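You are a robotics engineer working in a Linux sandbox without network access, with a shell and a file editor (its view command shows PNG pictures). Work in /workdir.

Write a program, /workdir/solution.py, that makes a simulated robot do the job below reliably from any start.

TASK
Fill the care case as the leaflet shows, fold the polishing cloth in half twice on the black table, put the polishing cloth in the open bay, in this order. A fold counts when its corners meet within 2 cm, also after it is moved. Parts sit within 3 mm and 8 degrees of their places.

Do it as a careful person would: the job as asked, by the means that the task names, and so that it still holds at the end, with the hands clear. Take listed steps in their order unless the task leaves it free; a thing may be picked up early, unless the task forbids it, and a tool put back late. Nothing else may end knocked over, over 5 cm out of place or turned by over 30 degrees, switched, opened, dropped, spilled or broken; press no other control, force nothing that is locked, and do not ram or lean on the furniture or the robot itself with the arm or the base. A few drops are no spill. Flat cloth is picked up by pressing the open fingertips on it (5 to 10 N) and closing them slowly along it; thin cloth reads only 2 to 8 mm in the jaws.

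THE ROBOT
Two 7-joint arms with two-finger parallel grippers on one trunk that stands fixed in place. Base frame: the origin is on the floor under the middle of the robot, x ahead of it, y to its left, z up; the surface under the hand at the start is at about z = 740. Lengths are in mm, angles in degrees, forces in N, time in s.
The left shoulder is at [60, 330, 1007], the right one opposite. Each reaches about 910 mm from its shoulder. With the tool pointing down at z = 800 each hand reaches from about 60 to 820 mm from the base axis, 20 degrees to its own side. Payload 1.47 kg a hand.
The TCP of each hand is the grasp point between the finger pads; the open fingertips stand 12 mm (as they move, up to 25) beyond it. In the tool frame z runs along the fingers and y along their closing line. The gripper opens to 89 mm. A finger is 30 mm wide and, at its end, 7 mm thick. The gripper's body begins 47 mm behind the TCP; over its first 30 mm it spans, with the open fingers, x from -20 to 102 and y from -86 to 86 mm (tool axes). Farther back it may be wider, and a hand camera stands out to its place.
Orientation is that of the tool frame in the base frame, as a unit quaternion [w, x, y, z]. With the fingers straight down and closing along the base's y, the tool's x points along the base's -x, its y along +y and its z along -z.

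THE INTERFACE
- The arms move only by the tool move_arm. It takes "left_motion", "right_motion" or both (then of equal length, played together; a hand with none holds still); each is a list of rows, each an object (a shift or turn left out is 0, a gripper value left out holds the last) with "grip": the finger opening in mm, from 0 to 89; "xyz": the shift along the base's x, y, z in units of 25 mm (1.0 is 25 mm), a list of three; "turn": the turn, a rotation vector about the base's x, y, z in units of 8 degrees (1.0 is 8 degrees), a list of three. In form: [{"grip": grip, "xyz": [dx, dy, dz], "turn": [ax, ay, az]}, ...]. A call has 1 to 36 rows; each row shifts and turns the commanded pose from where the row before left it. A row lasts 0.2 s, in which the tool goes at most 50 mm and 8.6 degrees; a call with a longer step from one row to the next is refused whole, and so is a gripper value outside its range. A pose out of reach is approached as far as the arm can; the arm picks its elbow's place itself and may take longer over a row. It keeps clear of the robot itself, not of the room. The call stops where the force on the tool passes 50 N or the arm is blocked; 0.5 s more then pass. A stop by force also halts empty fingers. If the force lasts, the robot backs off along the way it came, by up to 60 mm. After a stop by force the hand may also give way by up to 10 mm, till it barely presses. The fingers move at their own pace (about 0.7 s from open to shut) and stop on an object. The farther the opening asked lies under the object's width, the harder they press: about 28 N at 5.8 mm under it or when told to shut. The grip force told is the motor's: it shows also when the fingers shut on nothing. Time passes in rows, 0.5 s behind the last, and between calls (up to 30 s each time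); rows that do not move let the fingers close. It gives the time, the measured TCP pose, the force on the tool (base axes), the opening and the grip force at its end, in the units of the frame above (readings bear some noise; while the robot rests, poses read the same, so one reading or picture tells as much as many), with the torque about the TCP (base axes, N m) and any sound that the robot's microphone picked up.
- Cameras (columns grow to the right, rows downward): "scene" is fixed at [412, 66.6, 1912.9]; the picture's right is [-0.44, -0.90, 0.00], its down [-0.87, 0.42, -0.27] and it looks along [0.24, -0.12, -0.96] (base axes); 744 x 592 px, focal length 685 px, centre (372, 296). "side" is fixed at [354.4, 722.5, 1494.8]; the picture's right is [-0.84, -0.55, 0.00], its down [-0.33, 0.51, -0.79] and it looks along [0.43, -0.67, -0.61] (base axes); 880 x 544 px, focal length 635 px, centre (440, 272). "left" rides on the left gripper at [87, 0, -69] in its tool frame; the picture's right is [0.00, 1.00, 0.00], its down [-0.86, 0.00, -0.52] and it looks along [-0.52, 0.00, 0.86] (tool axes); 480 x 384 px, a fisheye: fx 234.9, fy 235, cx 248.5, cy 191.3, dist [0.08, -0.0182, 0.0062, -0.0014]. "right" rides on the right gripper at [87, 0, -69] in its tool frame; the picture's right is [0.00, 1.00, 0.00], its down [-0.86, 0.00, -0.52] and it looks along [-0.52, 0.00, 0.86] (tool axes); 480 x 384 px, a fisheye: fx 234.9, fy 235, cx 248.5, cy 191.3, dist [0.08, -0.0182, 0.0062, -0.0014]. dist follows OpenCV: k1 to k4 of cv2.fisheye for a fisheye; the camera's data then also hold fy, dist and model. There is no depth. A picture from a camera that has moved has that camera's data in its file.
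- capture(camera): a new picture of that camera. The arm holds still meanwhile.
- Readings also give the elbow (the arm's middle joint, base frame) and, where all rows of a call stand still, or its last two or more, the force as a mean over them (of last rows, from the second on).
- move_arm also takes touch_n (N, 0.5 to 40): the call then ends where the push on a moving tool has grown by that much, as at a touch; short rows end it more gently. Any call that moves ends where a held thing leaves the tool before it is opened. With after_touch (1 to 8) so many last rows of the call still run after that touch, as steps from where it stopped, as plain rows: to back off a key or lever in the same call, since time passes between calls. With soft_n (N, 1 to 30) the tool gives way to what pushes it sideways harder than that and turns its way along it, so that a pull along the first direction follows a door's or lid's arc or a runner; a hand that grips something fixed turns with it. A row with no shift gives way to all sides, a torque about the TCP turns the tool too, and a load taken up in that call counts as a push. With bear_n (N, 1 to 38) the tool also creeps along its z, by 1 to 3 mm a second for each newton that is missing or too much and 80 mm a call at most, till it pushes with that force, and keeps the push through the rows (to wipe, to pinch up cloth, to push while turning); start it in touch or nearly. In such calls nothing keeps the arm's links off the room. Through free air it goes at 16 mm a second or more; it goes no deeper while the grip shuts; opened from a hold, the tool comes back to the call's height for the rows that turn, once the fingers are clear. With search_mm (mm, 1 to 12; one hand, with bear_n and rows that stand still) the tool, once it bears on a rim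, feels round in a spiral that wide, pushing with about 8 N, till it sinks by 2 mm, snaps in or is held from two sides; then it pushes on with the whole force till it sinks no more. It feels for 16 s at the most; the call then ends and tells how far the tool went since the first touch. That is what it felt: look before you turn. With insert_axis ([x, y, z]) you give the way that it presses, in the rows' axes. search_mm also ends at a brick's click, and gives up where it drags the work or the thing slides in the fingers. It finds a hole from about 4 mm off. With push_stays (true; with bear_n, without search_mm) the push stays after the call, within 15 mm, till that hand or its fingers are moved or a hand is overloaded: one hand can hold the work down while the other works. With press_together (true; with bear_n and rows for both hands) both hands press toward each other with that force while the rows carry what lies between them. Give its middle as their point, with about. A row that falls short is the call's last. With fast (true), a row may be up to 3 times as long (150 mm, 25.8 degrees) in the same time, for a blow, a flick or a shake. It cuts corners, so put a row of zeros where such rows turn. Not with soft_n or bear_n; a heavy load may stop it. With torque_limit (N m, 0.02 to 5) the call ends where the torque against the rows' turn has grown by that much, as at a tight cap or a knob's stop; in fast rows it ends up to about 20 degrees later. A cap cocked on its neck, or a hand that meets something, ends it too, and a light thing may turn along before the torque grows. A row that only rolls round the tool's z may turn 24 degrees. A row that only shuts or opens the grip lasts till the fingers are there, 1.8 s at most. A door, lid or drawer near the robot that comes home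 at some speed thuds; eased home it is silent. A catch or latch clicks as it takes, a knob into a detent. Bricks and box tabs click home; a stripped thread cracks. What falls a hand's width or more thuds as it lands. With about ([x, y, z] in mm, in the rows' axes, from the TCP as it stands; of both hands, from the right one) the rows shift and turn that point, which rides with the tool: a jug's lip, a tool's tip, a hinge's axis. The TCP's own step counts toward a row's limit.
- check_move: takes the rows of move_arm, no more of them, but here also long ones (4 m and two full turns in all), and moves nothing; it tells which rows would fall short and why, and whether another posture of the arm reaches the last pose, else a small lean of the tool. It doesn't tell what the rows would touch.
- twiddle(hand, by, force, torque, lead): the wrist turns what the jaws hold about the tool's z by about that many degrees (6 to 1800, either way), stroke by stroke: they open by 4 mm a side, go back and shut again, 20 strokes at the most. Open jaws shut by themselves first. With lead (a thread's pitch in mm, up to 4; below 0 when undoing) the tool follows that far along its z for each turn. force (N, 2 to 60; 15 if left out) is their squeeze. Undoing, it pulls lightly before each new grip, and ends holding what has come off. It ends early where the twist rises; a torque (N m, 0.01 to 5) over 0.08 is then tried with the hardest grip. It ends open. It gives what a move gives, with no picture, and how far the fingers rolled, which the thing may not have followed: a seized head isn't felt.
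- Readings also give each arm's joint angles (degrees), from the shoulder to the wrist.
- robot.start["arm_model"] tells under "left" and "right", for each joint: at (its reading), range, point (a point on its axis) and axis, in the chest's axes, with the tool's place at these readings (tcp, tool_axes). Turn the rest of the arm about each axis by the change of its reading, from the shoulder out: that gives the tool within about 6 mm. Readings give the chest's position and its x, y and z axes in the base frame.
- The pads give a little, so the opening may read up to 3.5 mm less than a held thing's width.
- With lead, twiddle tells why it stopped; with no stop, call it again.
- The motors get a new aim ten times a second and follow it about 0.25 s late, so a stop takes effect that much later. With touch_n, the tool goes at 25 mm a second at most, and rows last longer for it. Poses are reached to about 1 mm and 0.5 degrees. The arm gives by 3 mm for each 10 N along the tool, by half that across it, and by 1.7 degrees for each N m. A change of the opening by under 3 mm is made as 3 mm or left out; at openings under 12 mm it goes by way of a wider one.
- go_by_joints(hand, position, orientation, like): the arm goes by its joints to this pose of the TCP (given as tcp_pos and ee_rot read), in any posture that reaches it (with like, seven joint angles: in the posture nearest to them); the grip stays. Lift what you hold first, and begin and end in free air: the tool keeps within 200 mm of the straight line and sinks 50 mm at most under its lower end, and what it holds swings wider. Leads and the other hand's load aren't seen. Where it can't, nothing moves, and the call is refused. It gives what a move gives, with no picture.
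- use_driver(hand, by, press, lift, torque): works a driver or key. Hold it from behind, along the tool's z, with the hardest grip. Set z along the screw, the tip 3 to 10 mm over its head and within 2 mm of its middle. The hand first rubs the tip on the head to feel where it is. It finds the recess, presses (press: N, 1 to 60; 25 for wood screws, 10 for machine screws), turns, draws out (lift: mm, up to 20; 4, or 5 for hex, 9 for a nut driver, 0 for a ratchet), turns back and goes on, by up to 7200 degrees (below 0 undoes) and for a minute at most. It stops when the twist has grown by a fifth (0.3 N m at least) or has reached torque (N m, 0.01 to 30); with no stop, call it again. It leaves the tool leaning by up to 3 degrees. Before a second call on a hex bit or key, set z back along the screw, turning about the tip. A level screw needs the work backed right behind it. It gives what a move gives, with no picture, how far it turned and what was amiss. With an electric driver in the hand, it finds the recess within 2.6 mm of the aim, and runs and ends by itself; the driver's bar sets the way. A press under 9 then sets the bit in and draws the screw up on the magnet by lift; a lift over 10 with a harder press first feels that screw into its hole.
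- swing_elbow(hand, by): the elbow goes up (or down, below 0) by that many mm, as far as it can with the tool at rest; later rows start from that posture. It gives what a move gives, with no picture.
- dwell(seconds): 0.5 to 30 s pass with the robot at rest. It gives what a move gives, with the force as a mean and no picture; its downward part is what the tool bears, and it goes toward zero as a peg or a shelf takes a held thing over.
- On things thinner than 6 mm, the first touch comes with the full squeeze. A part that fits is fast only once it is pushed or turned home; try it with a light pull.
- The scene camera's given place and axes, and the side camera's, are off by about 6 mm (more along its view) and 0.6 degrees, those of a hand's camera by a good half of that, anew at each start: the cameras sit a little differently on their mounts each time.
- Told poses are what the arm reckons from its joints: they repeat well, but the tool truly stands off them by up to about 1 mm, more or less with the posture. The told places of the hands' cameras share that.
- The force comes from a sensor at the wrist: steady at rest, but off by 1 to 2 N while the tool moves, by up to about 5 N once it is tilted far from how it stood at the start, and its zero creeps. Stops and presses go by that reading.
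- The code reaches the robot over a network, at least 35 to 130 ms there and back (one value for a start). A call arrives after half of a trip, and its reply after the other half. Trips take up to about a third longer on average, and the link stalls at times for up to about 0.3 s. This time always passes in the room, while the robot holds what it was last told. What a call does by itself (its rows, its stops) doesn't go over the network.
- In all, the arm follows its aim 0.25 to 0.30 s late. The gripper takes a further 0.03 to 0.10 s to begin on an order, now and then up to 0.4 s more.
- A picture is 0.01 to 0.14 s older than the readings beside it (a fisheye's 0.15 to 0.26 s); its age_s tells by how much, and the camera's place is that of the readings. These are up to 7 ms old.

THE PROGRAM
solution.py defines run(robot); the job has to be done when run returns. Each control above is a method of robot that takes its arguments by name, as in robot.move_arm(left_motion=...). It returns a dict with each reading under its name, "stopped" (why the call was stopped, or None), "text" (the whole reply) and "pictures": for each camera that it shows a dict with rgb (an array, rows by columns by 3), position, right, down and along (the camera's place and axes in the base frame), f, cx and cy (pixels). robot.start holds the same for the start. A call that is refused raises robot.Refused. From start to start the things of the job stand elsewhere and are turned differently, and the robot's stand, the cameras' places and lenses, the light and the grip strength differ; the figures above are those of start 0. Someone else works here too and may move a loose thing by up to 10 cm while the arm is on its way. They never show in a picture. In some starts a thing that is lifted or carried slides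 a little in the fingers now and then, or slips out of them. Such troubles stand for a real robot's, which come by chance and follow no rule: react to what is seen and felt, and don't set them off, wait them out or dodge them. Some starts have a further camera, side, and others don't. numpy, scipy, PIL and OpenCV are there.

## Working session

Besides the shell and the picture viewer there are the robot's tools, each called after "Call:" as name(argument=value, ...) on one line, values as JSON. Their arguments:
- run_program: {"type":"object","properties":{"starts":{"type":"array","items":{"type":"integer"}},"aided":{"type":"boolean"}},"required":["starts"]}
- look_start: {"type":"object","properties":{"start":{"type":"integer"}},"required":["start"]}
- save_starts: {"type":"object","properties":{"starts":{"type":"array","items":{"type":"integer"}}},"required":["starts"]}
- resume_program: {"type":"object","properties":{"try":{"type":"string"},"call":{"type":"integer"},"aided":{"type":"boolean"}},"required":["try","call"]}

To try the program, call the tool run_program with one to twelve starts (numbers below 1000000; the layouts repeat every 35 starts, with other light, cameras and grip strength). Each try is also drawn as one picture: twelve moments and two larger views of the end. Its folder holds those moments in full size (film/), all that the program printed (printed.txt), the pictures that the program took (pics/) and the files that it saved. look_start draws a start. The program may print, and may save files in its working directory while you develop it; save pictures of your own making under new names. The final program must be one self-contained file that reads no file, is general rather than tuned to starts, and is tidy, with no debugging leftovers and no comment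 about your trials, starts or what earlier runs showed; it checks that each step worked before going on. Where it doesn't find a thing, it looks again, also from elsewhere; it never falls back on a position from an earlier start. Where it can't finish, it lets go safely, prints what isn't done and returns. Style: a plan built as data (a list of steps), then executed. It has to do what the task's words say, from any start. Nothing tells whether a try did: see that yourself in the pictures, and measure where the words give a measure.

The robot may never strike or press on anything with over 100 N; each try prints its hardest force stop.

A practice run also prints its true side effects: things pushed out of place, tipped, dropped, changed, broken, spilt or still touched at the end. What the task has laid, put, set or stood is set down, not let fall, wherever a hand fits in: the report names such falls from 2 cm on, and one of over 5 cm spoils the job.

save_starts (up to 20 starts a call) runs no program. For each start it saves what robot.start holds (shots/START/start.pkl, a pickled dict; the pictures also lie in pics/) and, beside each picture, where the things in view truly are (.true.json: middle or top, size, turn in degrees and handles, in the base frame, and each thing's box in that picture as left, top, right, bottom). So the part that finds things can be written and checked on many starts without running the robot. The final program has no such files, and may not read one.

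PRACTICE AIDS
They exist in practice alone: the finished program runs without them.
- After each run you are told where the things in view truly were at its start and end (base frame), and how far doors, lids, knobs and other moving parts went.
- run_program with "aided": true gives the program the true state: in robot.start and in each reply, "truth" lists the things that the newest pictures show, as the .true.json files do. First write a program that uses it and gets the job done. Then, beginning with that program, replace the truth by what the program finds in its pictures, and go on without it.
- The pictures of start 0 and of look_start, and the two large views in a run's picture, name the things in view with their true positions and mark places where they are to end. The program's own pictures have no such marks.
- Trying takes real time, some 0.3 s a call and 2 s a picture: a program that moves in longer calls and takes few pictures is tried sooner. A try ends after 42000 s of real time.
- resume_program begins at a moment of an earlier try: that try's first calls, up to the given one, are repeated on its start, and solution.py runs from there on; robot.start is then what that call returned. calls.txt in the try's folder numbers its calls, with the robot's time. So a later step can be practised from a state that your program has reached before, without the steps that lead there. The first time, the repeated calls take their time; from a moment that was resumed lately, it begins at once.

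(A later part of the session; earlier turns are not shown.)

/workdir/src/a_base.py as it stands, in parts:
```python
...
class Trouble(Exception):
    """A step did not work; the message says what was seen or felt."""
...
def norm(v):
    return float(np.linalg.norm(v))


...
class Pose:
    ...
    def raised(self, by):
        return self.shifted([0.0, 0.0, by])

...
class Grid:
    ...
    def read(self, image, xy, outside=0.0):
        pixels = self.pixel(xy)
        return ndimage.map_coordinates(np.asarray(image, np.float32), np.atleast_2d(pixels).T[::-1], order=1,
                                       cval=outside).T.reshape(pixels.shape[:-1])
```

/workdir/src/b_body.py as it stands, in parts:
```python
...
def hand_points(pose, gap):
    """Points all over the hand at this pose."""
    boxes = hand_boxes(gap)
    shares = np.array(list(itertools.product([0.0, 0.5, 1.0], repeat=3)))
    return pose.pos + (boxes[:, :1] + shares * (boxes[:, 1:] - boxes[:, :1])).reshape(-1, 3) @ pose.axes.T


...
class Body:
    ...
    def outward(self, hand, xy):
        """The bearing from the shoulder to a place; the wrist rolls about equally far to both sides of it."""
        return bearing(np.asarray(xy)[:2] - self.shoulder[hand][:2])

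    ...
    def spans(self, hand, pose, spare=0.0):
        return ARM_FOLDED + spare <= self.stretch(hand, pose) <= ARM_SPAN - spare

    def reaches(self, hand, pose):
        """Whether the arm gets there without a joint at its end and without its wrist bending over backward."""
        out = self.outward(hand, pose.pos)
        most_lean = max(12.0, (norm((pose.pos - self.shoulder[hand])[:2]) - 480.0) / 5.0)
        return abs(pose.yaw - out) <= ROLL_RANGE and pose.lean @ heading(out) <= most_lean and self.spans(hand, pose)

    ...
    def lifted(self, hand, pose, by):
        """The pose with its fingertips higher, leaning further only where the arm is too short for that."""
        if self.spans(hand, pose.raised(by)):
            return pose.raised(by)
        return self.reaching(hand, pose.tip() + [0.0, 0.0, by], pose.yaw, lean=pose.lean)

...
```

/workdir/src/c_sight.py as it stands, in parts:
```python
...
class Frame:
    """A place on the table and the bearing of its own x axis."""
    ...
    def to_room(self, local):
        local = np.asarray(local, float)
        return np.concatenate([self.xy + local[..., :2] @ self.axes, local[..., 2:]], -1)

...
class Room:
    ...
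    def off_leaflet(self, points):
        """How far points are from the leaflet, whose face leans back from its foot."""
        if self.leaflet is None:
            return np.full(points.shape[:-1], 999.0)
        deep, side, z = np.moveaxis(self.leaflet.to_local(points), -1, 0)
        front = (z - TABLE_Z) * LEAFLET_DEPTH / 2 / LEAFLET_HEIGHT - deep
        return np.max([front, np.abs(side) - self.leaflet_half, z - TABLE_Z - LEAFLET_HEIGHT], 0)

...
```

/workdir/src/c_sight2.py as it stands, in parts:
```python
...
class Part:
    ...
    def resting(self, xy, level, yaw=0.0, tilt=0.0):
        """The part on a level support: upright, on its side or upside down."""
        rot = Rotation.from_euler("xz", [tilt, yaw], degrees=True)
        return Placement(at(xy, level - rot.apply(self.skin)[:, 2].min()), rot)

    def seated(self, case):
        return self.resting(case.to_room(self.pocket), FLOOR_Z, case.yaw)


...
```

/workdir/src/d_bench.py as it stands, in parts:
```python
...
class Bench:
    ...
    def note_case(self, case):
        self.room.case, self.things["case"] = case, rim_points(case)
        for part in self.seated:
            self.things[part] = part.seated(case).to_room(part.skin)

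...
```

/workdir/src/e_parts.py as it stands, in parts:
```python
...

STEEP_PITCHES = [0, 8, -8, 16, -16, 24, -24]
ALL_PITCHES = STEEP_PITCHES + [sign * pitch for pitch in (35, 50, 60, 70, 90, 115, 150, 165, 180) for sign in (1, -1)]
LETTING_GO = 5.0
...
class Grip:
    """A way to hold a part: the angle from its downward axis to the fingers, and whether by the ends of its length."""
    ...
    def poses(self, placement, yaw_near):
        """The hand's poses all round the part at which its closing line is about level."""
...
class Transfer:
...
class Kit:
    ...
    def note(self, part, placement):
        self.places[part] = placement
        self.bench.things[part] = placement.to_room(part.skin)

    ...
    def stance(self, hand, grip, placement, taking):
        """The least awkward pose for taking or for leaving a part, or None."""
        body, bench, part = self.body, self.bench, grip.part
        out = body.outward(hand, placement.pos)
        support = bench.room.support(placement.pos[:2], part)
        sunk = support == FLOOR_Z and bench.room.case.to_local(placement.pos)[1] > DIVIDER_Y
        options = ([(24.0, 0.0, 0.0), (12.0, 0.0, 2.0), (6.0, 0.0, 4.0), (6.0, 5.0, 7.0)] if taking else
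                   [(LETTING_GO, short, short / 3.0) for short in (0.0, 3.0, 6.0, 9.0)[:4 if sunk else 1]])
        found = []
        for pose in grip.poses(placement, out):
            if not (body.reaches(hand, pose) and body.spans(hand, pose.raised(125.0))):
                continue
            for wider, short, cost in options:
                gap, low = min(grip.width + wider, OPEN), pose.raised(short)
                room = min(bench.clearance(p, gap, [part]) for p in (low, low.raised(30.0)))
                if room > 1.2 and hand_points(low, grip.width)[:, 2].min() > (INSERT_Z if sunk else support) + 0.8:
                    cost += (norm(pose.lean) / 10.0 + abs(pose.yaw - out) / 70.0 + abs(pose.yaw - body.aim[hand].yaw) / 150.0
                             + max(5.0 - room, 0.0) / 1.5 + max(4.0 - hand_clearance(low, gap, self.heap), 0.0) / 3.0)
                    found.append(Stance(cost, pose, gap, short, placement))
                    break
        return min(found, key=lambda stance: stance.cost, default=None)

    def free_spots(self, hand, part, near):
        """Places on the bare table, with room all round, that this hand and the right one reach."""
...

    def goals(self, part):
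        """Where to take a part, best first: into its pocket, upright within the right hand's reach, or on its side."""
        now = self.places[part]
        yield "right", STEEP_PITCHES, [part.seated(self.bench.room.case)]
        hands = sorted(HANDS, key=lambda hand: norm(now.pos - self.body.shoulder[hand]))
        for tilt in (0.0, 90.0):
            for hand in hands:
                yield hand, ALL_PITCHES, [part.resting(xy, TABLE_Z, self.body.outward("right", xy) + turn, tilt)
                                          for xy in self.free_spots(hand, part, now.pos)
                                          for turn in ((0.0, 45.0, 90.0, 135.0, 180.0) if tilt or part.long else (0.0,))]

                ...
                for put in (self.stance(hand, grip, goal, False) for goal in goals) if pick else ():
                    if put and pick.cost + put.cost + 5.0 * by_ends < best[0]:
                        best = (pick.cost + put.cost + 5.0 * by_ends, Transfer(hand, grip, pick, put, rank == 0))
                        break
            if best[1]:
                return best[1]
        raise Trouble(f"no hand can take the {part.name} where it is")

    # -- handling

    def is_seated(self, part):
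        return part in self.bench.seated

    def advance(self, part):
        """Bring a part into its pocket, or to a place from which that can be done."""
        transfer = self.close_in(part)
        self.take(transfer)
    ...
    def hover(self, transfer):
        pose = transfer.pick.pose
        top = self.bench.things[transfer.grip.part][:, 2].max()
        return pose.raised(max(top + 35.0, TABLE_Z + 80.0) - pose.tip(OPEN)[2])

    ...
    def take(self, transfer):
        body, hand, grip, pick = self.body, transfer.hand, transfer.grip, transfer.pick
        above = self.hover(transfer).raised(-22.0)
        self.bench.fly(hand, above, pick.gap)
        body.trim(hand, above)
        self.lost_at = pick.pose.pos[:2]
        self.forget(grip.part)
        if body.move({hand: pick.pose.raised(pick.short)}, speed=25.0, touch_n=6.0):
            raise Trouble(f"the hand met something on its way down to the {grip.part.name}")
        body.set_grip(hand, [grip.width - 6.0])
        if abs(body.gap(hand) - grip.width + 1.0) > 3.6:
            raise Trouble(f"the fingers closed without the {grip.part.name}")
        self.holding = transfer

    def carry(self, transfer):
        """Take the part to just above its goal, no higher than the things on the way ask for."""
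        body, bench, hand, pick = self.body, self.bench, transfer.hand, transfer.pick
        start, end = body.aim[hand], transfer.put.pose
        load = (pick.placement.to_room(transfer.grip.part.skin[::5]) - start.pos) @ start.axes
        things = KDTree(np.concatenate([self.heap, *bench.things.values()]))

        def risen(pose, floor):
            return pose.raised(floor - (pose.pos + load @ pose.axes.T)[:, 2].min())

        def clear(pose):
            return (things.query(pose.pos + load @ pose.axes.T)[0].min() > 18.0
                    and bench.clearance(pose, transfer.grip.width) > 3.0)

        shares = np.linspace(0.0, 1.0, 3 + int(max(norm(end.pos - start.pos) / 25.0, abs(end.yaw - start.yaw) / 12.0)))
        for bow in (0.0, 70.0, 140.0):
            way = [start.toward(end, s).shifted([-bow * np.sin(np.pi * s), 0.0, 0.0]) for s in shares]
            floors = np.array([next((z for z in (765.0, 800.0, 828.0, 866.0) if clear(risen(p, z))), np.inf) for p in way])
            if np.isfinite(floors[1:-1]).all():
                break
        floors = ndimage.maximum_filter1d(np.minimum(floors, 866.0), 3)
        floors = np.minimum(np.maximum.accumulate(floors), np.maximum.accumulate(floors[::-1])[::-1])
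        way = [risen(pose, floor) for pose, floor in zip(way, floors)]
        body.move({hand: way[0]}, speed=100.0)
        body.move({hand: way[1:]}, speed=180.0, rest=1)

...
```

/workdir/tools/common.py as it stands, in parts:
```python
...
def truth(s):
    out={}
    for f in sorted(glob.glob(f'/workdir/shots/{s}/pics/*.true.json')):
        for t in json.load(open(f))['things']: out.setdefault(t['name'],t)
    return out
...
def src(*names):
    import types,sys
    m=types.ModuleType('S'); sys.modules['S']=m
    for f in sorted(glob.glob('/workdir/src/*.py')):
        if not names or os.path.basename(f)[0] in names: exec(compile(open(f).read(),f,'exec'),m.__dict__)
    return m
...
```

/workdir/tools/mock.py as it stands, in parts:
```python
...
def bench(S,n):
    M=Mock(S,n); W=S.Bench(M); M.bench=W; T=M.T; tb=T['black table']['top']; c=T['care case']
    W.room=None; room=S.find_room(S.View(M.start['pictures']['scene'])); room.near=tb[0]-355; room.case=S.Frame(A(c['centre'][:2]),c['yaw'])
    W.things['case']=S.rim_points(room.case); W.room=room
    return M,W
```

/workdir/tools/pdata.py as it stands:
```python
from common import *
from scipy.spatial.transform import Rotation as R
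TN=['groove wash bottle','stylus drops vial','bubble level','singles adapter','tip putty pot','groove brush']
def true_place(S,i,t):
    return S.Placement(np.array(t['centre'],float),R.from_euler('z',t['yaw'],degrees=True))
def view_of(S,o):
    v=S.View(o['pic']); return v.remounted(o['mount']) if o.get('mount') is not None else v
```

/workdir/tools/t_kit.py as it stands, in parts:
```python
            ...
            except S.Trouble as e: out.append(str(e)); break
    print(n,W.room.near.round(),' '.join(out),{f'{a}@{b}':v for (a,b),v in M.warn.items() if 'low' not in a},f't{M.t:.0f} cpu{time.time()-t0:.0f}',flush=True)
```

```bash
cd /workdir/tools; sed -i 's/W.room.near.round()/round(W.room.near)/' t_kit.py; (timeout 550 python3 t_kit.py $(seq 0 16) > /tmp/k1.txt 2>&1 &) ; timeout 550 python3 t_kit.py $(seq 17 34) > /tmp/k2.txt 2>&1; sleep 5; cat /tmp/k1.txt /tmp/k2.txt | cut -c1-330
```

```text
0 445 r-16/g24/s0/y-63 l0/g24/s0/y-14> l0/g24/s0/y0> l0/g24/s0/y0> l0/g24/s0/y0> l-16/g24/s0/y-19> r-16/g24/s6/y-103 l0/g24/s0/y-42> r0/g24/s0/y-58 r0/g24/s6/y-33 l0/g24/s0/y28> r0/g24/s9/y-55 {} t218 cpu15
1 395 r-24/g24/s0/y9 l0/g24/s0/y-31> r0/g24/s9/y-51 l0/g24/s0/y-25> r16/g24/s6/y57 r-16/g24/s0/y-141 l-8/g24/s0/y-5> r0/g24/s6/y-48 l0/g24/s0/y60> r0/g24/s9/y-123 {'left roll@park': 174} t198 cpu16
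2 445 l-16/g24/s0/y-14> r0/g24/s0/y-38 r-16/g24/s6/y-53 l0/g24/s0/y-41> r16/g24/s6/y8 l0/g24/s0/y-37> r0/g24/s0/y-22 r-8/g24/s9/y-8 l0/g24/s0/y61> r0/g24/s9/y-106 {} t196 cpu12
3 295 l0/g24/s0/y-59> r0/g24/s0/y-32 r-8/g24/s6/y-66 r-24/g24/s6/y46 no hand can take the singles adapter where it is l0/g24/s0/y-38> r0/g24/s6/y-48 l0/g24/s0/y30> r0/g24/s9/y-63 {'left roll@fly': 175} t170 cpu11
4 295 r0/g24/s0/y-60 r-16/g24/s6/y-119 r16/g24/s6/y-60 r-8/g24/s0/y-59 r-24/g24/s9/y-180 l0/g24/s0/y91> r0/g24/s9/y-181 {} t143 cpu9
5 295 r-16/g24/s0/y-7 l0/g24/s0/y-45> r0/g24/s9/y-72 l0/g24/s0/y-30> r-16/g24/s6/y-6 l0/g24/s0/y-46> r0/g24/s0/y9 r0/g24/s6/y-57 r0/g24/s9/y-40 {} t177 cpu12
6 345 r-8/g24/s0/y-68 r-16/g24/s9/y-85 r-16/g24/s6/y-118 l0/g24/s0/y-15> r0/g24/s0/y-125 r0/g24/s6/y-73 l0/g24/s0/y122> r0/g24/s9/y-33 {'right roll@fly': 173} t166 cpu13
7 395 l-16/g24/s0/y30> r-16/g24/s0/y-71 l0/g24/s0/y-7> r-24/g24/s9/y-118 l0/g24/s0/y-36> r-16/g24/s6/y-121 l0/g24/s0/y-8> r0/g24/s0/y-136 l0/g24/s0/y-24> r0/g24/s6/y-58 l0/g24/s0/y83> r0/g24/s9/y-43 {} t248 cpu12
8 395 l0/g24/s0/y-41> r0/g24/s0/y-31 r0/g24/s9/y-21 l-8/g24/s0/y-29> r-16/g24/s6/y74 r-8/g24/s0/y-25 l0/g24/s0/y-8> r0/g24/s6/y-49 l0/g24/s0/y-1> r0/g24/s9/y-31 {} t192 cpu13
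9 445 r-24/g24/s0/y17 l0/g24/s0/y-36> r0/g24/s9/y-37 l0/g24/s0/y-44> r16/g24/s6/y-111 l-16/g24/s0/y-15> r-8/g24/s0/y-18 l-8/g24/s0/y-26> r-8/g24/s9/y-48 l-8/g24/s0/y-6> r0/g24/s9/y-34 {} t228 cpu14
10 445 l-24/g24/s0/y35> r0/g24/s0/y-17 l0/g24/s0/y-40> r0/g24/s9/y-37 l0/g24/s0/y-32> r16/g24/s6/y-7 l0/g24/s0/y-24> r0/g24/s0/y-22 l0/g24/s0/y-15> r0/g24/s6/y-37 l0/g24/s0/y109> r0/g24/s9/y-5 {} t231 cpu13
11 295 r-24/g24/s0/y4 r0/g24/s9/y-61 l0/g24/s0/y-48> r16/g24/s6/y-73 r-16/g24/s0/y-3 r0/g24/s6/y-55 r-8/g24/s9/y15 {} t141 cpu10
12 345 r-24/g24/s0/y-67 r-16/g24/s6/y3 l0/g24/s0/y-21> r-16/g24/s6/y-132 r-16/g24/s0/y-163 r0/g24/s6/y-71 l0/g24/s0/y42> r0/g24/s9/y-59 {} t167 cpu10
13 345 l0/g24/s0/y-16> r-8/g24/s0/y-56 r-24/g24/s9/y-67 l0/g24/s0/y-30> r-16/g24/s6/y-92 r0/g24/s0/y-102 l0/g24/s0/y-25> r0/g24/s6/y-71 l0/g24/s0/y-39> r0/g24/s9/y-15 {} t198 cpu12
14 345 l0/g24/s0/y-16> r0/g24/s0/y-41 r-24/g24/s6/y-123 r-16/g24/s6/y1 r0/g24/s0/y-15 l0/g24/s0/y-10> r0/g24/s6/y-56 r0/g24/s9/y-123 {} t157 cpu11
15 445 l0/g24/s0/y-33> l0/g24/s0/y0> l0/g24/s0/y0> l0/g24/s0/y0> r-16/g24/s9/y-31 l0/g24/s0/y-92> r0/g24/s0/y0> r0/g24/s0/y0> r0/g24/s0/y0> l-8/g24/s0/y-26> r0/g24/s0/y0> r0/g24/s0/y0> r0/g24/s0/y0> r-24/g24/s9/y-58 l0/g24/s0/y-17> r0/g24/s0/y-6> r0/g24/s0/y0> r0/g24/s0/y0> {} t290 cpu13
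16 345 l0/g24/s0/y-4> r-16/g24/s0/y-50 r-24/g24/s9/y-36 r-16/g24/s6/y-50 l0/g24/s0/y-33> r-8/g24/s0/y-81 l0/g24/s0/y-17> r0/g24/s6/y-65 r-8/g24/s9/y-1 {'right hits@fly': 7} t176 cpu7
17 395 r-8/g24/s0/y-42 l0/g24/s0/y-33> r0/g24/s9/y-47 l-24/g24/s0/y-0> r-16/g24/s6/y-45 l-8/g24/s0/y-28> r0/g24/s0/y-122 l0/g24/s0/y-21> r0/g24/s6/y-62 l0/g24/s0/y36> r0/g24/s9/y-15 {} t218 cpu14
18 345 l0/g24/s0/y-18> r0/g24/s0/y-35 r-16/g24/s9/y3 l0/g24/s0/y-19> r-16/g24/s6/y-5 r-8/g24/s0/y-56 l-16/g24/s0/y-13> r0/g24/s6/y-22 l0/g24/s0/y30> r0/g24/s9/y-113 {} t198 cpu12
19 395 r0/g24/s0/y-59 r-8/g24/s6/y-26 l0/g24/s0/y-55> r16/g24/s6/y-100 r-24/g24/s0/y-32 l0/g24/s0/y-25> r0/g24/s6/y-44 r0/g24/s9/y27 {} t159 cpu12
20 295 r-8/g24/s0/y-36 r-24/g24/s9/y-122 r-16/g24/s6/y-116 l0/g24/s0/y-12> r0/g24/s0/y-136 r0/g24/s6/y-61 l0/g24/s0/y44> r0/g24/s9/y-25 {} t163 cpu10
21 345 r-16/g24/s0/y-28 r0/g24/s9/y-55 r16/g24/s6/y46 r-24/g24/s0/y28 l0/g24/s0/y-37> r0/g24/s6/y-65 l0/g24/s0/y101> r0/g24/s9/y-3 {} t161 cpu12
22 295 r0/g24/s0/y-81 l0/g24/s0/y-6> r0/g24/s9/y-75 r-24/g24/s6/y-186 r0/g24/s0/y-44 l0/g24/s0/y-30> r0/g24/s6/y-47 l-16/g24/s0/y0> r0/g24/s9/y-51 {'right roll@fly': 171} t181 cpu11
23 395 l0/g24/s0/y-33> r0/g24/s0/y-53 r0/g24/s9/y-36 l-16/g24/s0/y33> r16/g24/s6/y72 r-16/g24/s0/y3 l0/g24/s0/y-11> r0/g24/s6/y-34 l0/g24/s0/y13> r0/g24/s9/y-96 {} t194 cpu15
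24 295 r-24/g24/s0/y27 l0/g24/s0/y-41> r0/g24/s9/y-56 l0/g24/s0/y-33> r-16/g24/s6/y51 r-16/g24/s0/y0 r-16/g24/s6/y-111 l0/g24/s0/y-23> r0/g24/s9/y-56 {'left roll@park': 171} t176 cpu12
25 395 l0/g24/s0/y-61> r0/g24/s0/y-58 l0/g24/s0/y-40> r0/g24/s9/y-43 l0/g24/s0/y-42> r-16/g24/s6/y-103 l-35/g24/s0/y33> r0/g24/s0/y-118 r8/g24/s6/y31 l0/g24/s0/y21> r0/g24/s9/y-19 {} t221 cpu13
26 395 l0/g24/s0/y4> r-16/g24/s0/y-49 l-8/g24/s0/y-2> r-8/g24/s9/y-64 r-16/g24/s6/y-53 l0/g24/s0/y-8> r-8/g24/s0/y-89 r-24/g24/s9/y-84 r0/g24/s9/y20 {} t180 cpu9
27 395 r-16/g24/s0/y-27 l0/g24/s0/y-23> r0/g24/s9/y-62 l0/g24/s0/y-6> r-16/g24/s6/y43 l-16/g24/s0/y34> r-8/g24/s0/y1 l0/g24/s0/y-22> r-8/g24/s9/y-77 l0/g24/s0/y83> r0/g24/s9/y-59 {} t216 cpu10
28 345 l0/g24/s0/y-33> r0/g24/s0/y-46 l0/g24/s0/y-25> r0/g24/s9/y-39 r-16/g24/s6/y-1 r0/g24/s0/y-27 r-8/g24/s9/y-44 l0/g24/s0/y74> r0/g24/s9/y-134 {} t171 cpu9
29 195 l0/g24/s0/y-30> r0/g24/s0/y-55 l0/g24/s0/y-34> r0/g24/s9/y-55 r16/g24/s6/y-8 l0/g24/s0/y-35> r0/g24/s0/y-72 r0/g24/s6/y-47 r0/g24/s9/y-54 {'left hits@fly': 12, 'right hits@fly': 5} t180 cpu11
30 345 l0/g24/s0/y-6> r0/g24/s0/y-52 r-16/g24/s6/y-143 r24/g24/s6/y38 l0/g24/s0/y-38> r0/g24/s0/y-52 r0/g24/s6/y-36 r0/g24/s9/y4 {'right roll@fly': 175} t151 cpu7
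31 395 r0/g24/s0/y-57 r-8/g24/s9/y-18 r-24/g24/s6/y-141 r-24/g24/s0/y-182 r0/g24/s6/y-54 l0/g24/s0/y14> r0/g24/s9/y-77 {} t145 cpu9
32 395 l0/g24/s0/y-33> r0/g24/s0/y-48 r24/g24/s9/y-219 l-16/g24/s0/y61> r16/g24/s6/y-15 r-16/g24/s0/y-73 r-24/g24/s3/y-58 l-16/g24/s0/y-8> r0/g24/s9/y-2 {} t182 cpu10
33 345 r0/g24/s0/y-69 l-8/g24/s0/y-27> r0/g24/s9/y-26 l0/g24/s0/y-17> r-16/g24/s6/y-122 r-16/g24/s0/y-146 r-16/g24/s9/y-138 l0/g24/s0/y117> r0/g24/s9/y-51 {} t187 cpu11
34 445 l-24/g24/s0/y34> r0/g24/s0/y-59 l0/g24/s0/y-26> r0/g24/s9/y-60 l-24/g24/s0/y-12> r16/g24/s6/y48 l0/g24/s0/y-26> r0/g24/s0/y33 r0/g24/s6/y-51 l0/g24/s0/y70> r0/g24/s9/y-81 {} t218 cpu13
```

```bash
cd /workdir/tools; cat > t_dbg.py <<'EOF'
from mock import *
from pdata import *
S=src()
for n in map(int,sys.argv[1:]):
    M,W=bench(S,n); K=S.Kit(W); T=M.T; B=W.body
    print(n,'case',W.room.case,W.room.leaflet,W.room.leaflet_half)
    for i,p in enumerate(S.PARTS):
        if TN[i] in T: K.note(p,true_place(S,i,T[TN[i]])); print(p.name,np.round(T[TN[i]]['centre']),round(T[TN[i]]['yaw']))
    for i,p in enumerate(S.PARTS):
        g=p.seated(W.room.case); print(p.name,g.pos.round(),'radius',round(np.linalg.norm((g.pos-B.shoulder['right'])[:2])),[(pt,(lambda s:s and (round(s.cost,1),round(s.pose.yaw),s.short))(K.stance('right',S.Grip(p,pt),g,False))) for pt in S.STEEP_PITCHES+[35,-35]])
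        W.seated.append(p); W.note_case(W.room.case)
EOF
python3 t_dbg.py 0 15 3; python3 - <<'EOF'
from mock import *
S=src()
for n in range(35):
    T=truth(n); c=T['care case']; F=S.Frame(np.array(c['centre'][:2]),c['yaw'])
    print(n,np.round(c['centre'][:2]),round(c['yaw']),[round(np.linalg.norm(F.to_room(np.array(p.pocket))-[60,-330])) for p in S.PARTS],'bay',F.to_room(np.array([0,-61.])).round())
EOF
```

```text
0 case Frame(xy=array([ 758., -396.]), yaw=158.0) Frame(xy=array([914.,  36.]), yaw=1.6523046776513155) 218.08652046684813
wash bottle [469. 211. 789.] 116
drops vial [594. 289. 770.] -48
bubble level [817. 415. 756.] 175
singles adapter [726. 257. 759.] -72
putty pot [594.  40. 760.] -169
groove brush [570. 207. 759.] 5
wash bottle [ 774. -543.  797.] radius 745 [(0, None), (8, None), (-8, None), (16, (4.0, 128, 0.0)), (-16, (3.0, -7, 0.0)), (24, (4.7, 113, 0.0)), (-24, (3.8, -7, 0.0)), (35, (5.7, 98, 0.0)), (-35, (5.2, 38, 0.0))]
drops vial [ 807. -487.  778.] radius 764 [(0, None), (8, None), (-8, None), (16, None), (-16, None), (24, None), (-24, None), (35, None), (-35, (10.3, -22, 9.0))]
bubble level [ 709. -517.  764.] radius 676 [(0, None), (8, None), (-8, None), (16, (7.2, 83, 6.0)), (-16, (7.8, 53, 6.0)), (24, (6.5, 83, 6.0)), (-24, (7.4, -97, 6.0)), (35, (8.6, 83, 9.0)), (-35, (9.2, -82, 9.0))]
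singles adapter [ 644. -490.  767.] radius 606 [(0, (1.8, -22, 0.0)), (8, (2.5, -7, 0.0)), (-8, (2.8, -37, 0.0)), (16, (3.2, -7, 0.0)), (-16, (3.6, -37, 0.0)), (24, (4.1, 38, 0.0)), (-24, (4.5, -37, 0.0)), (35, (5.3, 53, 0.0)), (-35, (6.4, 68, 0.0))]
putty pot [ 661. -428.  768.] radius 609 [(0, (5.8, -7, 6.0)), (8, (6.6, -37, 9.0)), (-8, (6.6, -7, 9.0)), (16, (7.1, -67, 6.0)), (-16, (6.9, 113, 6.0)), (24, (7.8, -67, 3.0)), (-24, (7.6, 113, 3.0)), (35, (9.9, -82, 6.0)), (-35, (9.2, 98, 6.0))]
groove brush [ 733. -457.  767.] radius 685 [(0, (5.7, -22, 9.0)), (8, None), (-8, (7.8, -22, 9.0)), (16, None), (-16, None), (24, None), (-24, None), (35, None), (-35, None)]
15 case Frame(xy=array([ 739., -316.]), yaw=-87.0) Frame(xy=array([946., -94.]), yaw=2.0700306530411012) 176.10839834276894
wash bottle [690. 411. 789.] 18
drops vial [532. 200. 770.] 94
bubble level [558. 418. 756.] 110
singles adapter [745. 150. 759.] -117
putty pot [522. 308. 760.] -44
groove brush [567. 500. 759.] 43
wash bottle [ 865. -239.  797.] radius 810 [(0, None), (8, None), (-8, None), (16, None), (-16, None), (24, None), (-24, None), (35, (6.3, 153, 0.0)), (-35, (4.7, 3, 0.0))]
drops vial [ 801. -233.  778.] radius 747 [(0, None), (8, None), (-8, None), (16, None), (-16, (7.5, 18, 9.0)), (24, None), (-24, (8.6, 18, 9.0)), (35, None), (-35, None)]
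bubble level [ 869. -309.  764.] radius 809 [(0, None), (8, None), (-8, None), (16, None), (-16, None), (24, None), (-24, None), (35, (10.8, -147, 9.0)), (-35, (7.8, 18, 9.0))]
singles adapter [ 872. -379.  767.] radius 814 [(0, None), (8, None), (-8, None), (16, None), (-16, None), (24, None), (-24, None), (35, (12.2, -147, 6.0)), (-35, (4.9, -12, 0.0))]
putty pot [ 809. -390.  768.] radius 752 [(0, None), (8, None), (-8, None), (16, None), (-16, (7.7, -12, 9.0)), (24, None), (-24, (9.1, -12, 9.0)), (35, None), (-35, (10.4, -12, 9.0))]
groove brush [ 805. -313.  767.] radius 745 [(0, None), (8, None), (-8, None), (16, None), (-16, None), (24, None), (-24, None), (35, None), (-35, None)]
3 case Frame(xy=array([ 523., -184.]), yaw=-2.0) Frame(xy=array([798., 534.]), yaw=-15.164460899738444) 231.72054483064937
wash bottle [438. 592. 789.] -61
drops vial [383. 299. 770.] -146
bubble level [541. 310. 756.] -108
singles adapter [752. 386. 759.] 17
putty pot [669. 584. 760.] -111
groove brush [492. 412. 759.] 31
wash bottle [458. -52. 797.] radius 485 [(0, (1.0, 43, 0.0)), (8, (1.8, 43, 0.0)), (-8, (1.8, 43, 0.0)), (16, (2.6, 43, 0.0)), (-16, (3.0, 88, 0.0)), (24, (3.4, 43, 0.0)), (-24, (3.9, 103, 0.0)), (35, (4.6, 58, 0.0)), (-35, (5.1, 118, 0.0))]
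drops vial [ 446. -115.  778.] radius 441 [(0, (5.3, 28, 9.0)), (8, (5.8, 58, 9.0)), (-8, (6.8, 103, 9.0)), (16, (7.0, 58, 6.0)), (-16, (7.9, 103, 9.0)), (24, (10.6, -77, 9.0)), (-24, (9.0, 103, 9.0)), (35, (10.5, -2, 9.0)), (-35, (11.0, 178, 9.0))]
bubble level [528. -54. 764.] radius 543 [(0, None), (8, None), (-8, None), (16, (7.3, 73, 6.0)), (-16, (6.7, 103, 6.0)), (24, (7.7, -77, 6.0)), (-24, (5.9, 103, 6.0)), (35, (9.3, 88, 9.0)), (-35, (8.0, 103, 9.0))]
singles adapter [597. -57. 767.] radius 603 [(0, (1.5, 88, 0.0)), (8, (2.4, 103, 0.0)), (-8, (2.1, 58, 0.0)), (16, (3.3, 103, 0.0)), (-16, (2.9, 58, 0.0)), (24, (4.9, 88, 0.0)), (-24, (3.7, 58, 0.0)), (35, (7.8, 103, 3.0)), (-35, (6.0, 88, 0.0))]
putty pot [ 603. -121.  768.] radius 582 [(0, (5.6, 28, 6.0)), (8, (6.4, 133, 6.0)), (-8, (6.5, 73, 9.0)), (16, (6.6, 133, 6.0)), (-16, (7.1, -47, 6.0)), (24, (7.3, 133, 3.0)), (-24, (7.8, -47, 3.0)), (35, (7.9, 133, 3.0)), (-35, (8.5, -47, 3.0))]
groove brush [ 525. -118.  767.] radius 511 [(0, (5.8, -2, 9.0)), (8, (7.9, -2, 9.0)), (-8, (7.9, -2, 9.0)), (16, None), (-16, None), (24, None), (-24, None), (35, None), (-35, None)]
0 [ 758. -396.] 158 [745, 764, 676, 606, 609, 685] bay [ 781. -339.]
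1 [ 668. -293.] 107 [509, 571, 484, 468, 530, 545] bay [ 726. -275.]
2 [ 714. -365.] 110 [574, 633, 538, 508, 565, 595] bay [ 771. -344.]
3 [ 523. -184.] -2 [485, 441, 543, 603, 582, 511] bay [ 521. -245.]
4 [ 553. -411.] 54 [352, 407, 388, 432, 486, 441] bay [ 602. -447.]
5 [ 571. -311.] 137 [489, 531, 429, 372, 409, 467] bay [ 613. -266.]
6 [ 561. -441.] -163 [643, 615, 588, 537, 487, 549] bay [ 543. -383.]
7 [ 704. -376.] -173 [748, 738, 683, 618, 587, 662] bay [ 697. -315.]
8 [ 673. -273.] 19 [528, 524, 598, 668, 681, 603] bay [ 693. -331.]
9 [ 677. -228.] 2 [589, 560, 655, 722, 713, 637] bay [ 679. -289.]
10 [ 697. -252.] 40 [517, 539, 581, 647, 678, 608] bay [ 736. -299.]
11 [ 546. -489.] 49 [365, 422, 395, 434, 490, 451] bay [ 592. -529.]
12 [ 628. -441.] 173 [669, 666, 602, 535, 511, 587] bay [ 635. -380.]
13 [ 631. -365.] -139 [714, 675, 670, 629, 572, 620] bay [ 591. -319.]
14 [ 563. -368.] -73 [611, 546, 627, 651, 596, 567] bay [ 505. -386.]
15 [ 739. -316.] -87 [810, 747, 809, 814, 752, 745] bay [ 678. -319.]
16 [ 647. -325.] -101 [730, 671, 715, 707, 643, 652] bay [ 587. -313.]
17 [ 609. -255.] -159 [661, 649, 597, 535, 500, 573] bay [ 587. -198.]
18 [ 626. -256.] -55 [665, 601, 689, 718, 667, 630] bay [ 576. -291.]
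19 [ 640. -454.] -2 [515, 506, 585, 655, 663, 585] bay [ 638. -515.]
20 [ 650. -338.] -173 [687, 680, 621, 556, 527, 603] bay [ 643. -277.]
21 [ 668. -547.] 53 [501, 561, 523, 553, 613, 583] bay [ 717. -584.]
22 [ 528. -340.] 113 [396, 452, 354, 321, 378, 409] bay [ 584. -316.]
23 [ 642. -293.] 134 [547, 594, 491, 440, 483, 534] bay [ 686. -251.]
24 [ 541. -327.] 5 [419, 401, 488, 557, 558, 480] bay [ 546. -388.]
25 [ 588. -273.] -160 [640, 626, 576, 514, 478, 551] bay [ 567. -216.]
26 [ 670. -384.] -116 [759, 705, 735, 718, 654, 675] bay [ 615. -357.]
27 [ 667. -274.] -9 [591, 555, 654, 718, 703, 629] bay [ 657. -334.]
28 [ 576. -267.] -78 [648, 585, 649, 658, 597, 586] bay [ 516. -280.]
29 [ 455. -385.] -103 [538, 478, 528, 528, 465, 465] bay [ 396. -371.]
30 [ 574. -408.] 21 [402, 418, 469, 537, 563, 491] bay [ 596. -465.]
31 [ 632. -393.] 153 [613, 633, 543, 474, 480, 556] bay [ 660. -339.]
32 [ 673. -401.] 47 [471, 517, 518, 570, 619, 565] bay [ 718. -443.]
33 [ 603. -344.] -175 [639, 632, 573, 507, 479, 555] bay [ 598. -283.]
34 [ 657. -374.] 146 [613, 642, 546, 480, 498, 569] bay [ 691. -323.]
```

```bash
cd /workdir; python3 - <<'EOF'
p='src/e_parts.py'; s=open(p).read()
s=s.replace('''STEEP_PITCHES = [0, 8, -8, 16, -16, 24, -24]
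ALL_PITCHES = STEEP_PITCHES + [sign * pitch for pitch in (35, 50, 60, 70, 90, 115, 150, 165, 180) for sign in (1, -1)]''',
'''STEEP_PITCHES = [0, 8, -8, 16, -16, 24, -24, 30, -30, 36, -36]
ALL_PITCHES = STEEP_PITCHES + [sign * pitch for pitch in (50, 60, 70, 90, 115, 150, 165, 180) for sign in (1, -1)]''')
s=s.replace("body.spans(hand, pose.raised(125.0))","body.spans(hand, pose.raised(50.0), 2.0)")
a=s.index("    def goals(self, part):"); b=s.index("    # -- handling")
s=s[:a]+'''    def grips(self, part, pitches):
        return [Grip(part, pitch, by_ends) for pitch in pitches for by_ends in (False, True)[:1 + bool(part.long)]]

    def best_transfer(self, hand, grips, placement, goals, into_case=False):
        """The least awkward way to take a part from a placement to the first possible one of these goals, or None."""
        best = (np.inf, None)
        for grip in grips:
            if placement.tilt < 5.0 and abs(grip.pitch) / 5.0 > best[0]:
                break
            pick = self.stance(hand, grip, placement, True)
            put = pick and next(filter(None, (self.stance(hand, grip, goal, False) for goal in goals)), None)
            if put and pick.cost + put.cost + 4.0 * grip.by_ends < best[0]:
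                best = (pick.cost + put.cost + 4.0 * grip.by_ends, Transfer(hand, grip, pick, put, into_case))
        return best[1]

    def plan(self, part):
        """A transfer into the pocket; failing that, one to a place that allows this, or to a place on its side."""
        now, seat = self.places[part], part.seated(self.bench.room.case)
        seating = [grip for grip in self.grips(part, STEEP_PITCHES) if self.stance("right", grip, seat, False)]
        if not seating:
            raise Trouble(f"the hand does not fit at the pocket of the {part.name}")
        transfer = self.best_transfer("right", seating, now, [seat], True)
        hands = sorted(HANDS, key=lambda hand: norm(now.pos - self.body.shoulder[hand]))
        for tilt, hand in itertools.product((0.0, 90.0) if now.tilt > 100.0 else (0.0,), hands):
            if transfer is None:
                goals = (part.resting(xy, TABLE_Z, self.body.outward("right", xy) + turn, tilt)
                         for xy in self.free_spots(hand, part, now.pos)
                         for turn in (range(0, 180, 45) if tilt or part.long else [0.0]))
                useful = (goal for goal in goals if tilt or any(self.stance("right", grip, goal, True) for grip in seating))
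                transfer = self.best_transfer(hand, self.grips(part, ALL_PITCHES), now, list(itertools.islice(useful, 8)))
        if transfer is None:
            raise Trouble(f"no hand can take the {part.name} where it is")
        return transfer

'''+s[b:]
s=s.replace('''        way = [risen(pose, floor) for pose, floor in zip(way, floors)]
''','''        way = [body.lifted(hand, pose, risen(pose, floor).pos[2] - pose.pos[2]) for pose, floor in zip(way, floors)]
''')
s=s.replace("return pose.raised(max(top + 35.0, TABLE_Z + 80.0) - pose.tip(OPEN)[2])","return self.body.lifted(transfer.hand, pose, max(top + 35.0, TABLE_Z + 80.0) - pose.tip(OPEN)[2])")
s=s.replace('''        above = self.hover(transfer).raised(-22.0)
''','''        above = pick.pose.raised(self.bench.things[grip.part][:, 2].max() + 14.0 - pick.pose.tip(pick.gap)[2])
''')
open(p,'w').write(s)
EOF
cd tools; (timeout 550 python3 t_kit.py 0 3 16 29 > /tmp/k1.txt 2>&1 &) ; V=1 timeout 550 python3 t_kit.py 15 26 7 34 > /tmp/k2.txt 2>&1; sleep 8; cat /tmp/k1.txt /tmp/k2.txt | cut -c1-330
```

```text
0 445 r-16/g24/s0/y-63 r-30/g24/s9/y-64 l-16/g24/s0/y18> r-16/g24/s6/y-140 l0/g24/s0/y-20> r0/g24/s0/y-65 r0/g24/s6/y-33 r-16E/g9/s0/y-27 {} t169 cpu27
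3 295 l0/g24/s0/y-59> r0/g24/s0/y-32 r-8/g24/s6/y-66 r-24/g24/s6/y46 no hand can take the singles adapter where it is l0/g24/s0/y-38> r0/g24/s6/y-48 l0/g24/s0/y30> r0/g24/s9/y-63 {'left roll@fly': 175} t172 cpu27
16 345 r-36/g24/s0/y-39 r-16/g24/s9/y-36 r-16/g24/s6/y-50 r-36/g24/s0/y-84 r-30/g24/s9/y-67 r-16E/g9/s0/y-1 {} t126 cpu11
Traceback (most recent call last):
  File "/workdir/tools/t_kit.py", line 21, in <module>
    M.but=(p,); sg=B.set_grip; B.set_grip=lambda h,o,**k: sg(h,[t.grip.width-1]); K.take(t); B.set_grip=sg; K.carry(t)
                                                                                                            ~~~~~~~^^^
  File "/workdir/src/e_parts.py", line 296, in carry
    body.move({hand: way[0]}, speed=100.0)
    ~~~~~~~~~^^^^^^^^^^^^^^^^^^^^^^^^^^^^^
  File "/workdir/src/b_body.py", line 149, in move
    return any(self._play({h: p[first:first + MOST_ROWS] for h, p in poses.items()}, [grip] * MOST_ROWS,
  File "/workdir/src/b_body.py", line 149, in <genexpr>
    return any(self._play({h: p[first:first + MOST_ROWS] for h, p in poses.items()}, [grip] * MOST_ROWS,
               ~~~~~~~~~~^^^^^^^^^^^^^^^^^^^^^^^^^^^^^^^^^^^^^^^^^^^^^^^^^^^^^^^^^^^^^^^^^^^^^^^^^^^^^^^
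  File "/workdir/src/b_body.py", line 159, in _play
    stopped = self.send({h: [self._row(a, b, g) for a, b, g in zip([self.aim[h]] + p, p, grips)]
  File "/workdir/src/b_body.py", line 122, in send
    self.now = self.robot.move_arm(**{hand + "_motion": r for hand, r in rows.items()}, **options)
               ~~~~~~~~~~~~~~~~~~~^^^^^^^^^^^^^^^^^^^^^^^^^^^^^^^^^^^^^^^^^^^^^^^^^^^^^^^^^^^^^^^^
  File "/workdir/tools/mock.py", line 31, in move_arm
    if not B.apart(P,s.now['left_finger_gap']): s.w('close',1); os.environ.get('V') and print('close',[(P[h].pos.round(),round(P[h].yaw),P[h].lean.round()) for h in P])
                                                ~~~^^^^^^^^^^^
  File "/workdir/tools/mock.py", line 12, in w
    who=[f.name for f in traceback.extract_stack() if 'src/' in f.filename and f.name not in('move','_play','send','<genexpr>','carry','carry_both','press','rise','approach','rub','set_grip')][-1]
        ~~~~~~~~~~~~~~~~~~~~~~~~~~~~~~~~~~~~~~~~~~~~~~~~~~~~~~~~~~~~~~~~~~~~~~~~~~~~~~~~~~~~~~~~~~~~~~~~~~~~~~~~~~~~~~~~~~~~~~~~~~~~~~~~~~~~~~~~~~~~~~~~~~~~~~~~~~~~~~~~~~~~~~~~~~~~~~~~~~~~~~~~^^^^
IndexError: list index out of range
15 445 l0/g24/s0/y-33> r-30/g24/s0/y-57 r-16/g24/s9/y-31 l0/g24/s0/y-63> r-30/g24/s9/y-29 r-36/g24/s0/y-45 r-24/g24/s9/y-58 l0/g24/s0/y4> r-16E/g9/s0/y46 {} t179 cpu10
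26 395 r-30/g24/s0/y-30 l-8/g24/s0/y-2> r-8/g24/s9/y-64 r-16/g24/s6/y-53 l0/g24/s0/y-8> r-8/g24/s0/y-89 r-24/g24/s9/y-84 r0E/g9/s0/y20 {} t166 cpu19
7 395 l-8/g24/s0/y-15> r-16/g24/s0/y-71 r-30/g24/s9/y-35 l0/g24/s0/y-36> r-16/g24/s6/y-121 l0/g24/s0/y-8> r0/g24/s0/y-136 l0/g24/s0/y-24> r0/g24/s6/y-58 r-36E/g9/s6/y-140 {} t213 cpu30
34 445 l-24/g24/s0/y34> r0/g24/s0/y-59 l0/g24/s0/y-26> r0/g24/s9/y-60 r-30/g24/s9/y-129 l0/g24/s0/y-26> r0/g24/s0/y-57 r0/g24/s6/y-51 r-16E/g9/s0/y-11 {} t184 cpu23
```

```bash
cd /workdir/tools; sed -i "s/'rise','approach','rub','set_grip')\]\[-1\]/'rise','approach','rub','set_grip')][-1:]; who=who[0] if who else 'carry'/" mock.py; V=1 python3 t_kit.py 29 | cut -c1-250 | awk 'NR%3==1 || /^29/' | head -30; python3 - <<'EOF'
from mock import *
from pdata import *
S=src()
M,W=bench(S,3); K=S.Kit(W); T=M.T; B=W.body
for i,p in enumerate(S.PARTS): K.note(p,true_place(S,i,T[TN[i]]))
print(T.keys(), [ (k,v) for k,v in T.items() if 'leaf' in k])
p=S.PARTS[3]; pl=K.places[p]
print(W.room.off_leaflet(pl.pos[None]))
for pt in (0,-16,-36):
  for pose in list(S.Grip(p,pt).poses(pl,0))[::4]:
    print(pt,round(pose.yaw),B.reaches('left',pose),round(W.room.off_leaflet(S.hand_points(pose,50)).min()))
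EOF
```

```text
hit right [534.  -6. 893.] 29 [ 8. 14.]
hit right [509. 131. 890.] 40 [11. 20.]
close [(array([330., 570., 980.]), 30, array([-0., -0.])), (array([361., 280., 832.]), 145, array([13., -9.]))]
close [(array([330., 570., 980.]), 30, array([-0., -0.])), (array([361., 280., 805.]), 145, array([13., -9.]))]
close [(array([330., 570., 980.]), 30, array([-0., -0.])), (array([361., 280., 791.]), 145, array([13., -9.]))]
close [(array([330., 570., 980.]), 30, array([-0., -0.])), (array([361., 280., 782.]), 145, array([13., -9.]))]
close [(array([330., 570., 980.]), 30, array([-0., -0.])), (array([361., 280., 805.]), 145, array([13., -9.]))]
hit left [680. 269. 839.] 19 [-0. -0.]
hit right [474. 101. 889.] 29 [ 0. -0.]
29 195 l0/g24/s0/y-30> r0/g24/s0/y-55 r-36/g24/s9/y16 r16/g24/s6/y-173 l0/g24/s0/y-35> r0/g24/s0/y-72 r0/g24/s6/y-47 r0E/g9/s0/y-54 {'right hits@fly': 12, 'close@fly': 1, 'close@take': 1, 'close@carry': 1, 'left hits@fly': 12} t165 cpu28
dict_keys(['care case', 'groove wash bottle', 'stylus drops vial', 'bubble level', 'singles adapter', 'tip putty pot', 'groove brush', 'polishing cloth', 'black table', 'open bay', 'care kit leaflet']) [('care kit leaflet', {'name': 'care kit leaflet', 'centre': [801.0, 107.0, 873.0], 'size': [420.0, 193.0, 265.0], 'yaw': -101.0, 'tilt': 0, 'foot_top_z': [740.0, 1005.0], 'box': [-19, 193, 257, 401]})]
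[12.6733953]
0 17 True -55
0 77 True -33
0 137 True -11
0 -163 False -13
0 -103 True -33
0 -43 True -40
-16 17 True -21
-16 77 True -36
-16 137 False -34
-16 -163 False -32
-16 -103 False -33
-16 -43 True -23
-36 17 True -6
-36 77 True -39
-36 137 False -70
-36 -163 False -85
-36 -103 False -38
-36 -43 True -5
```

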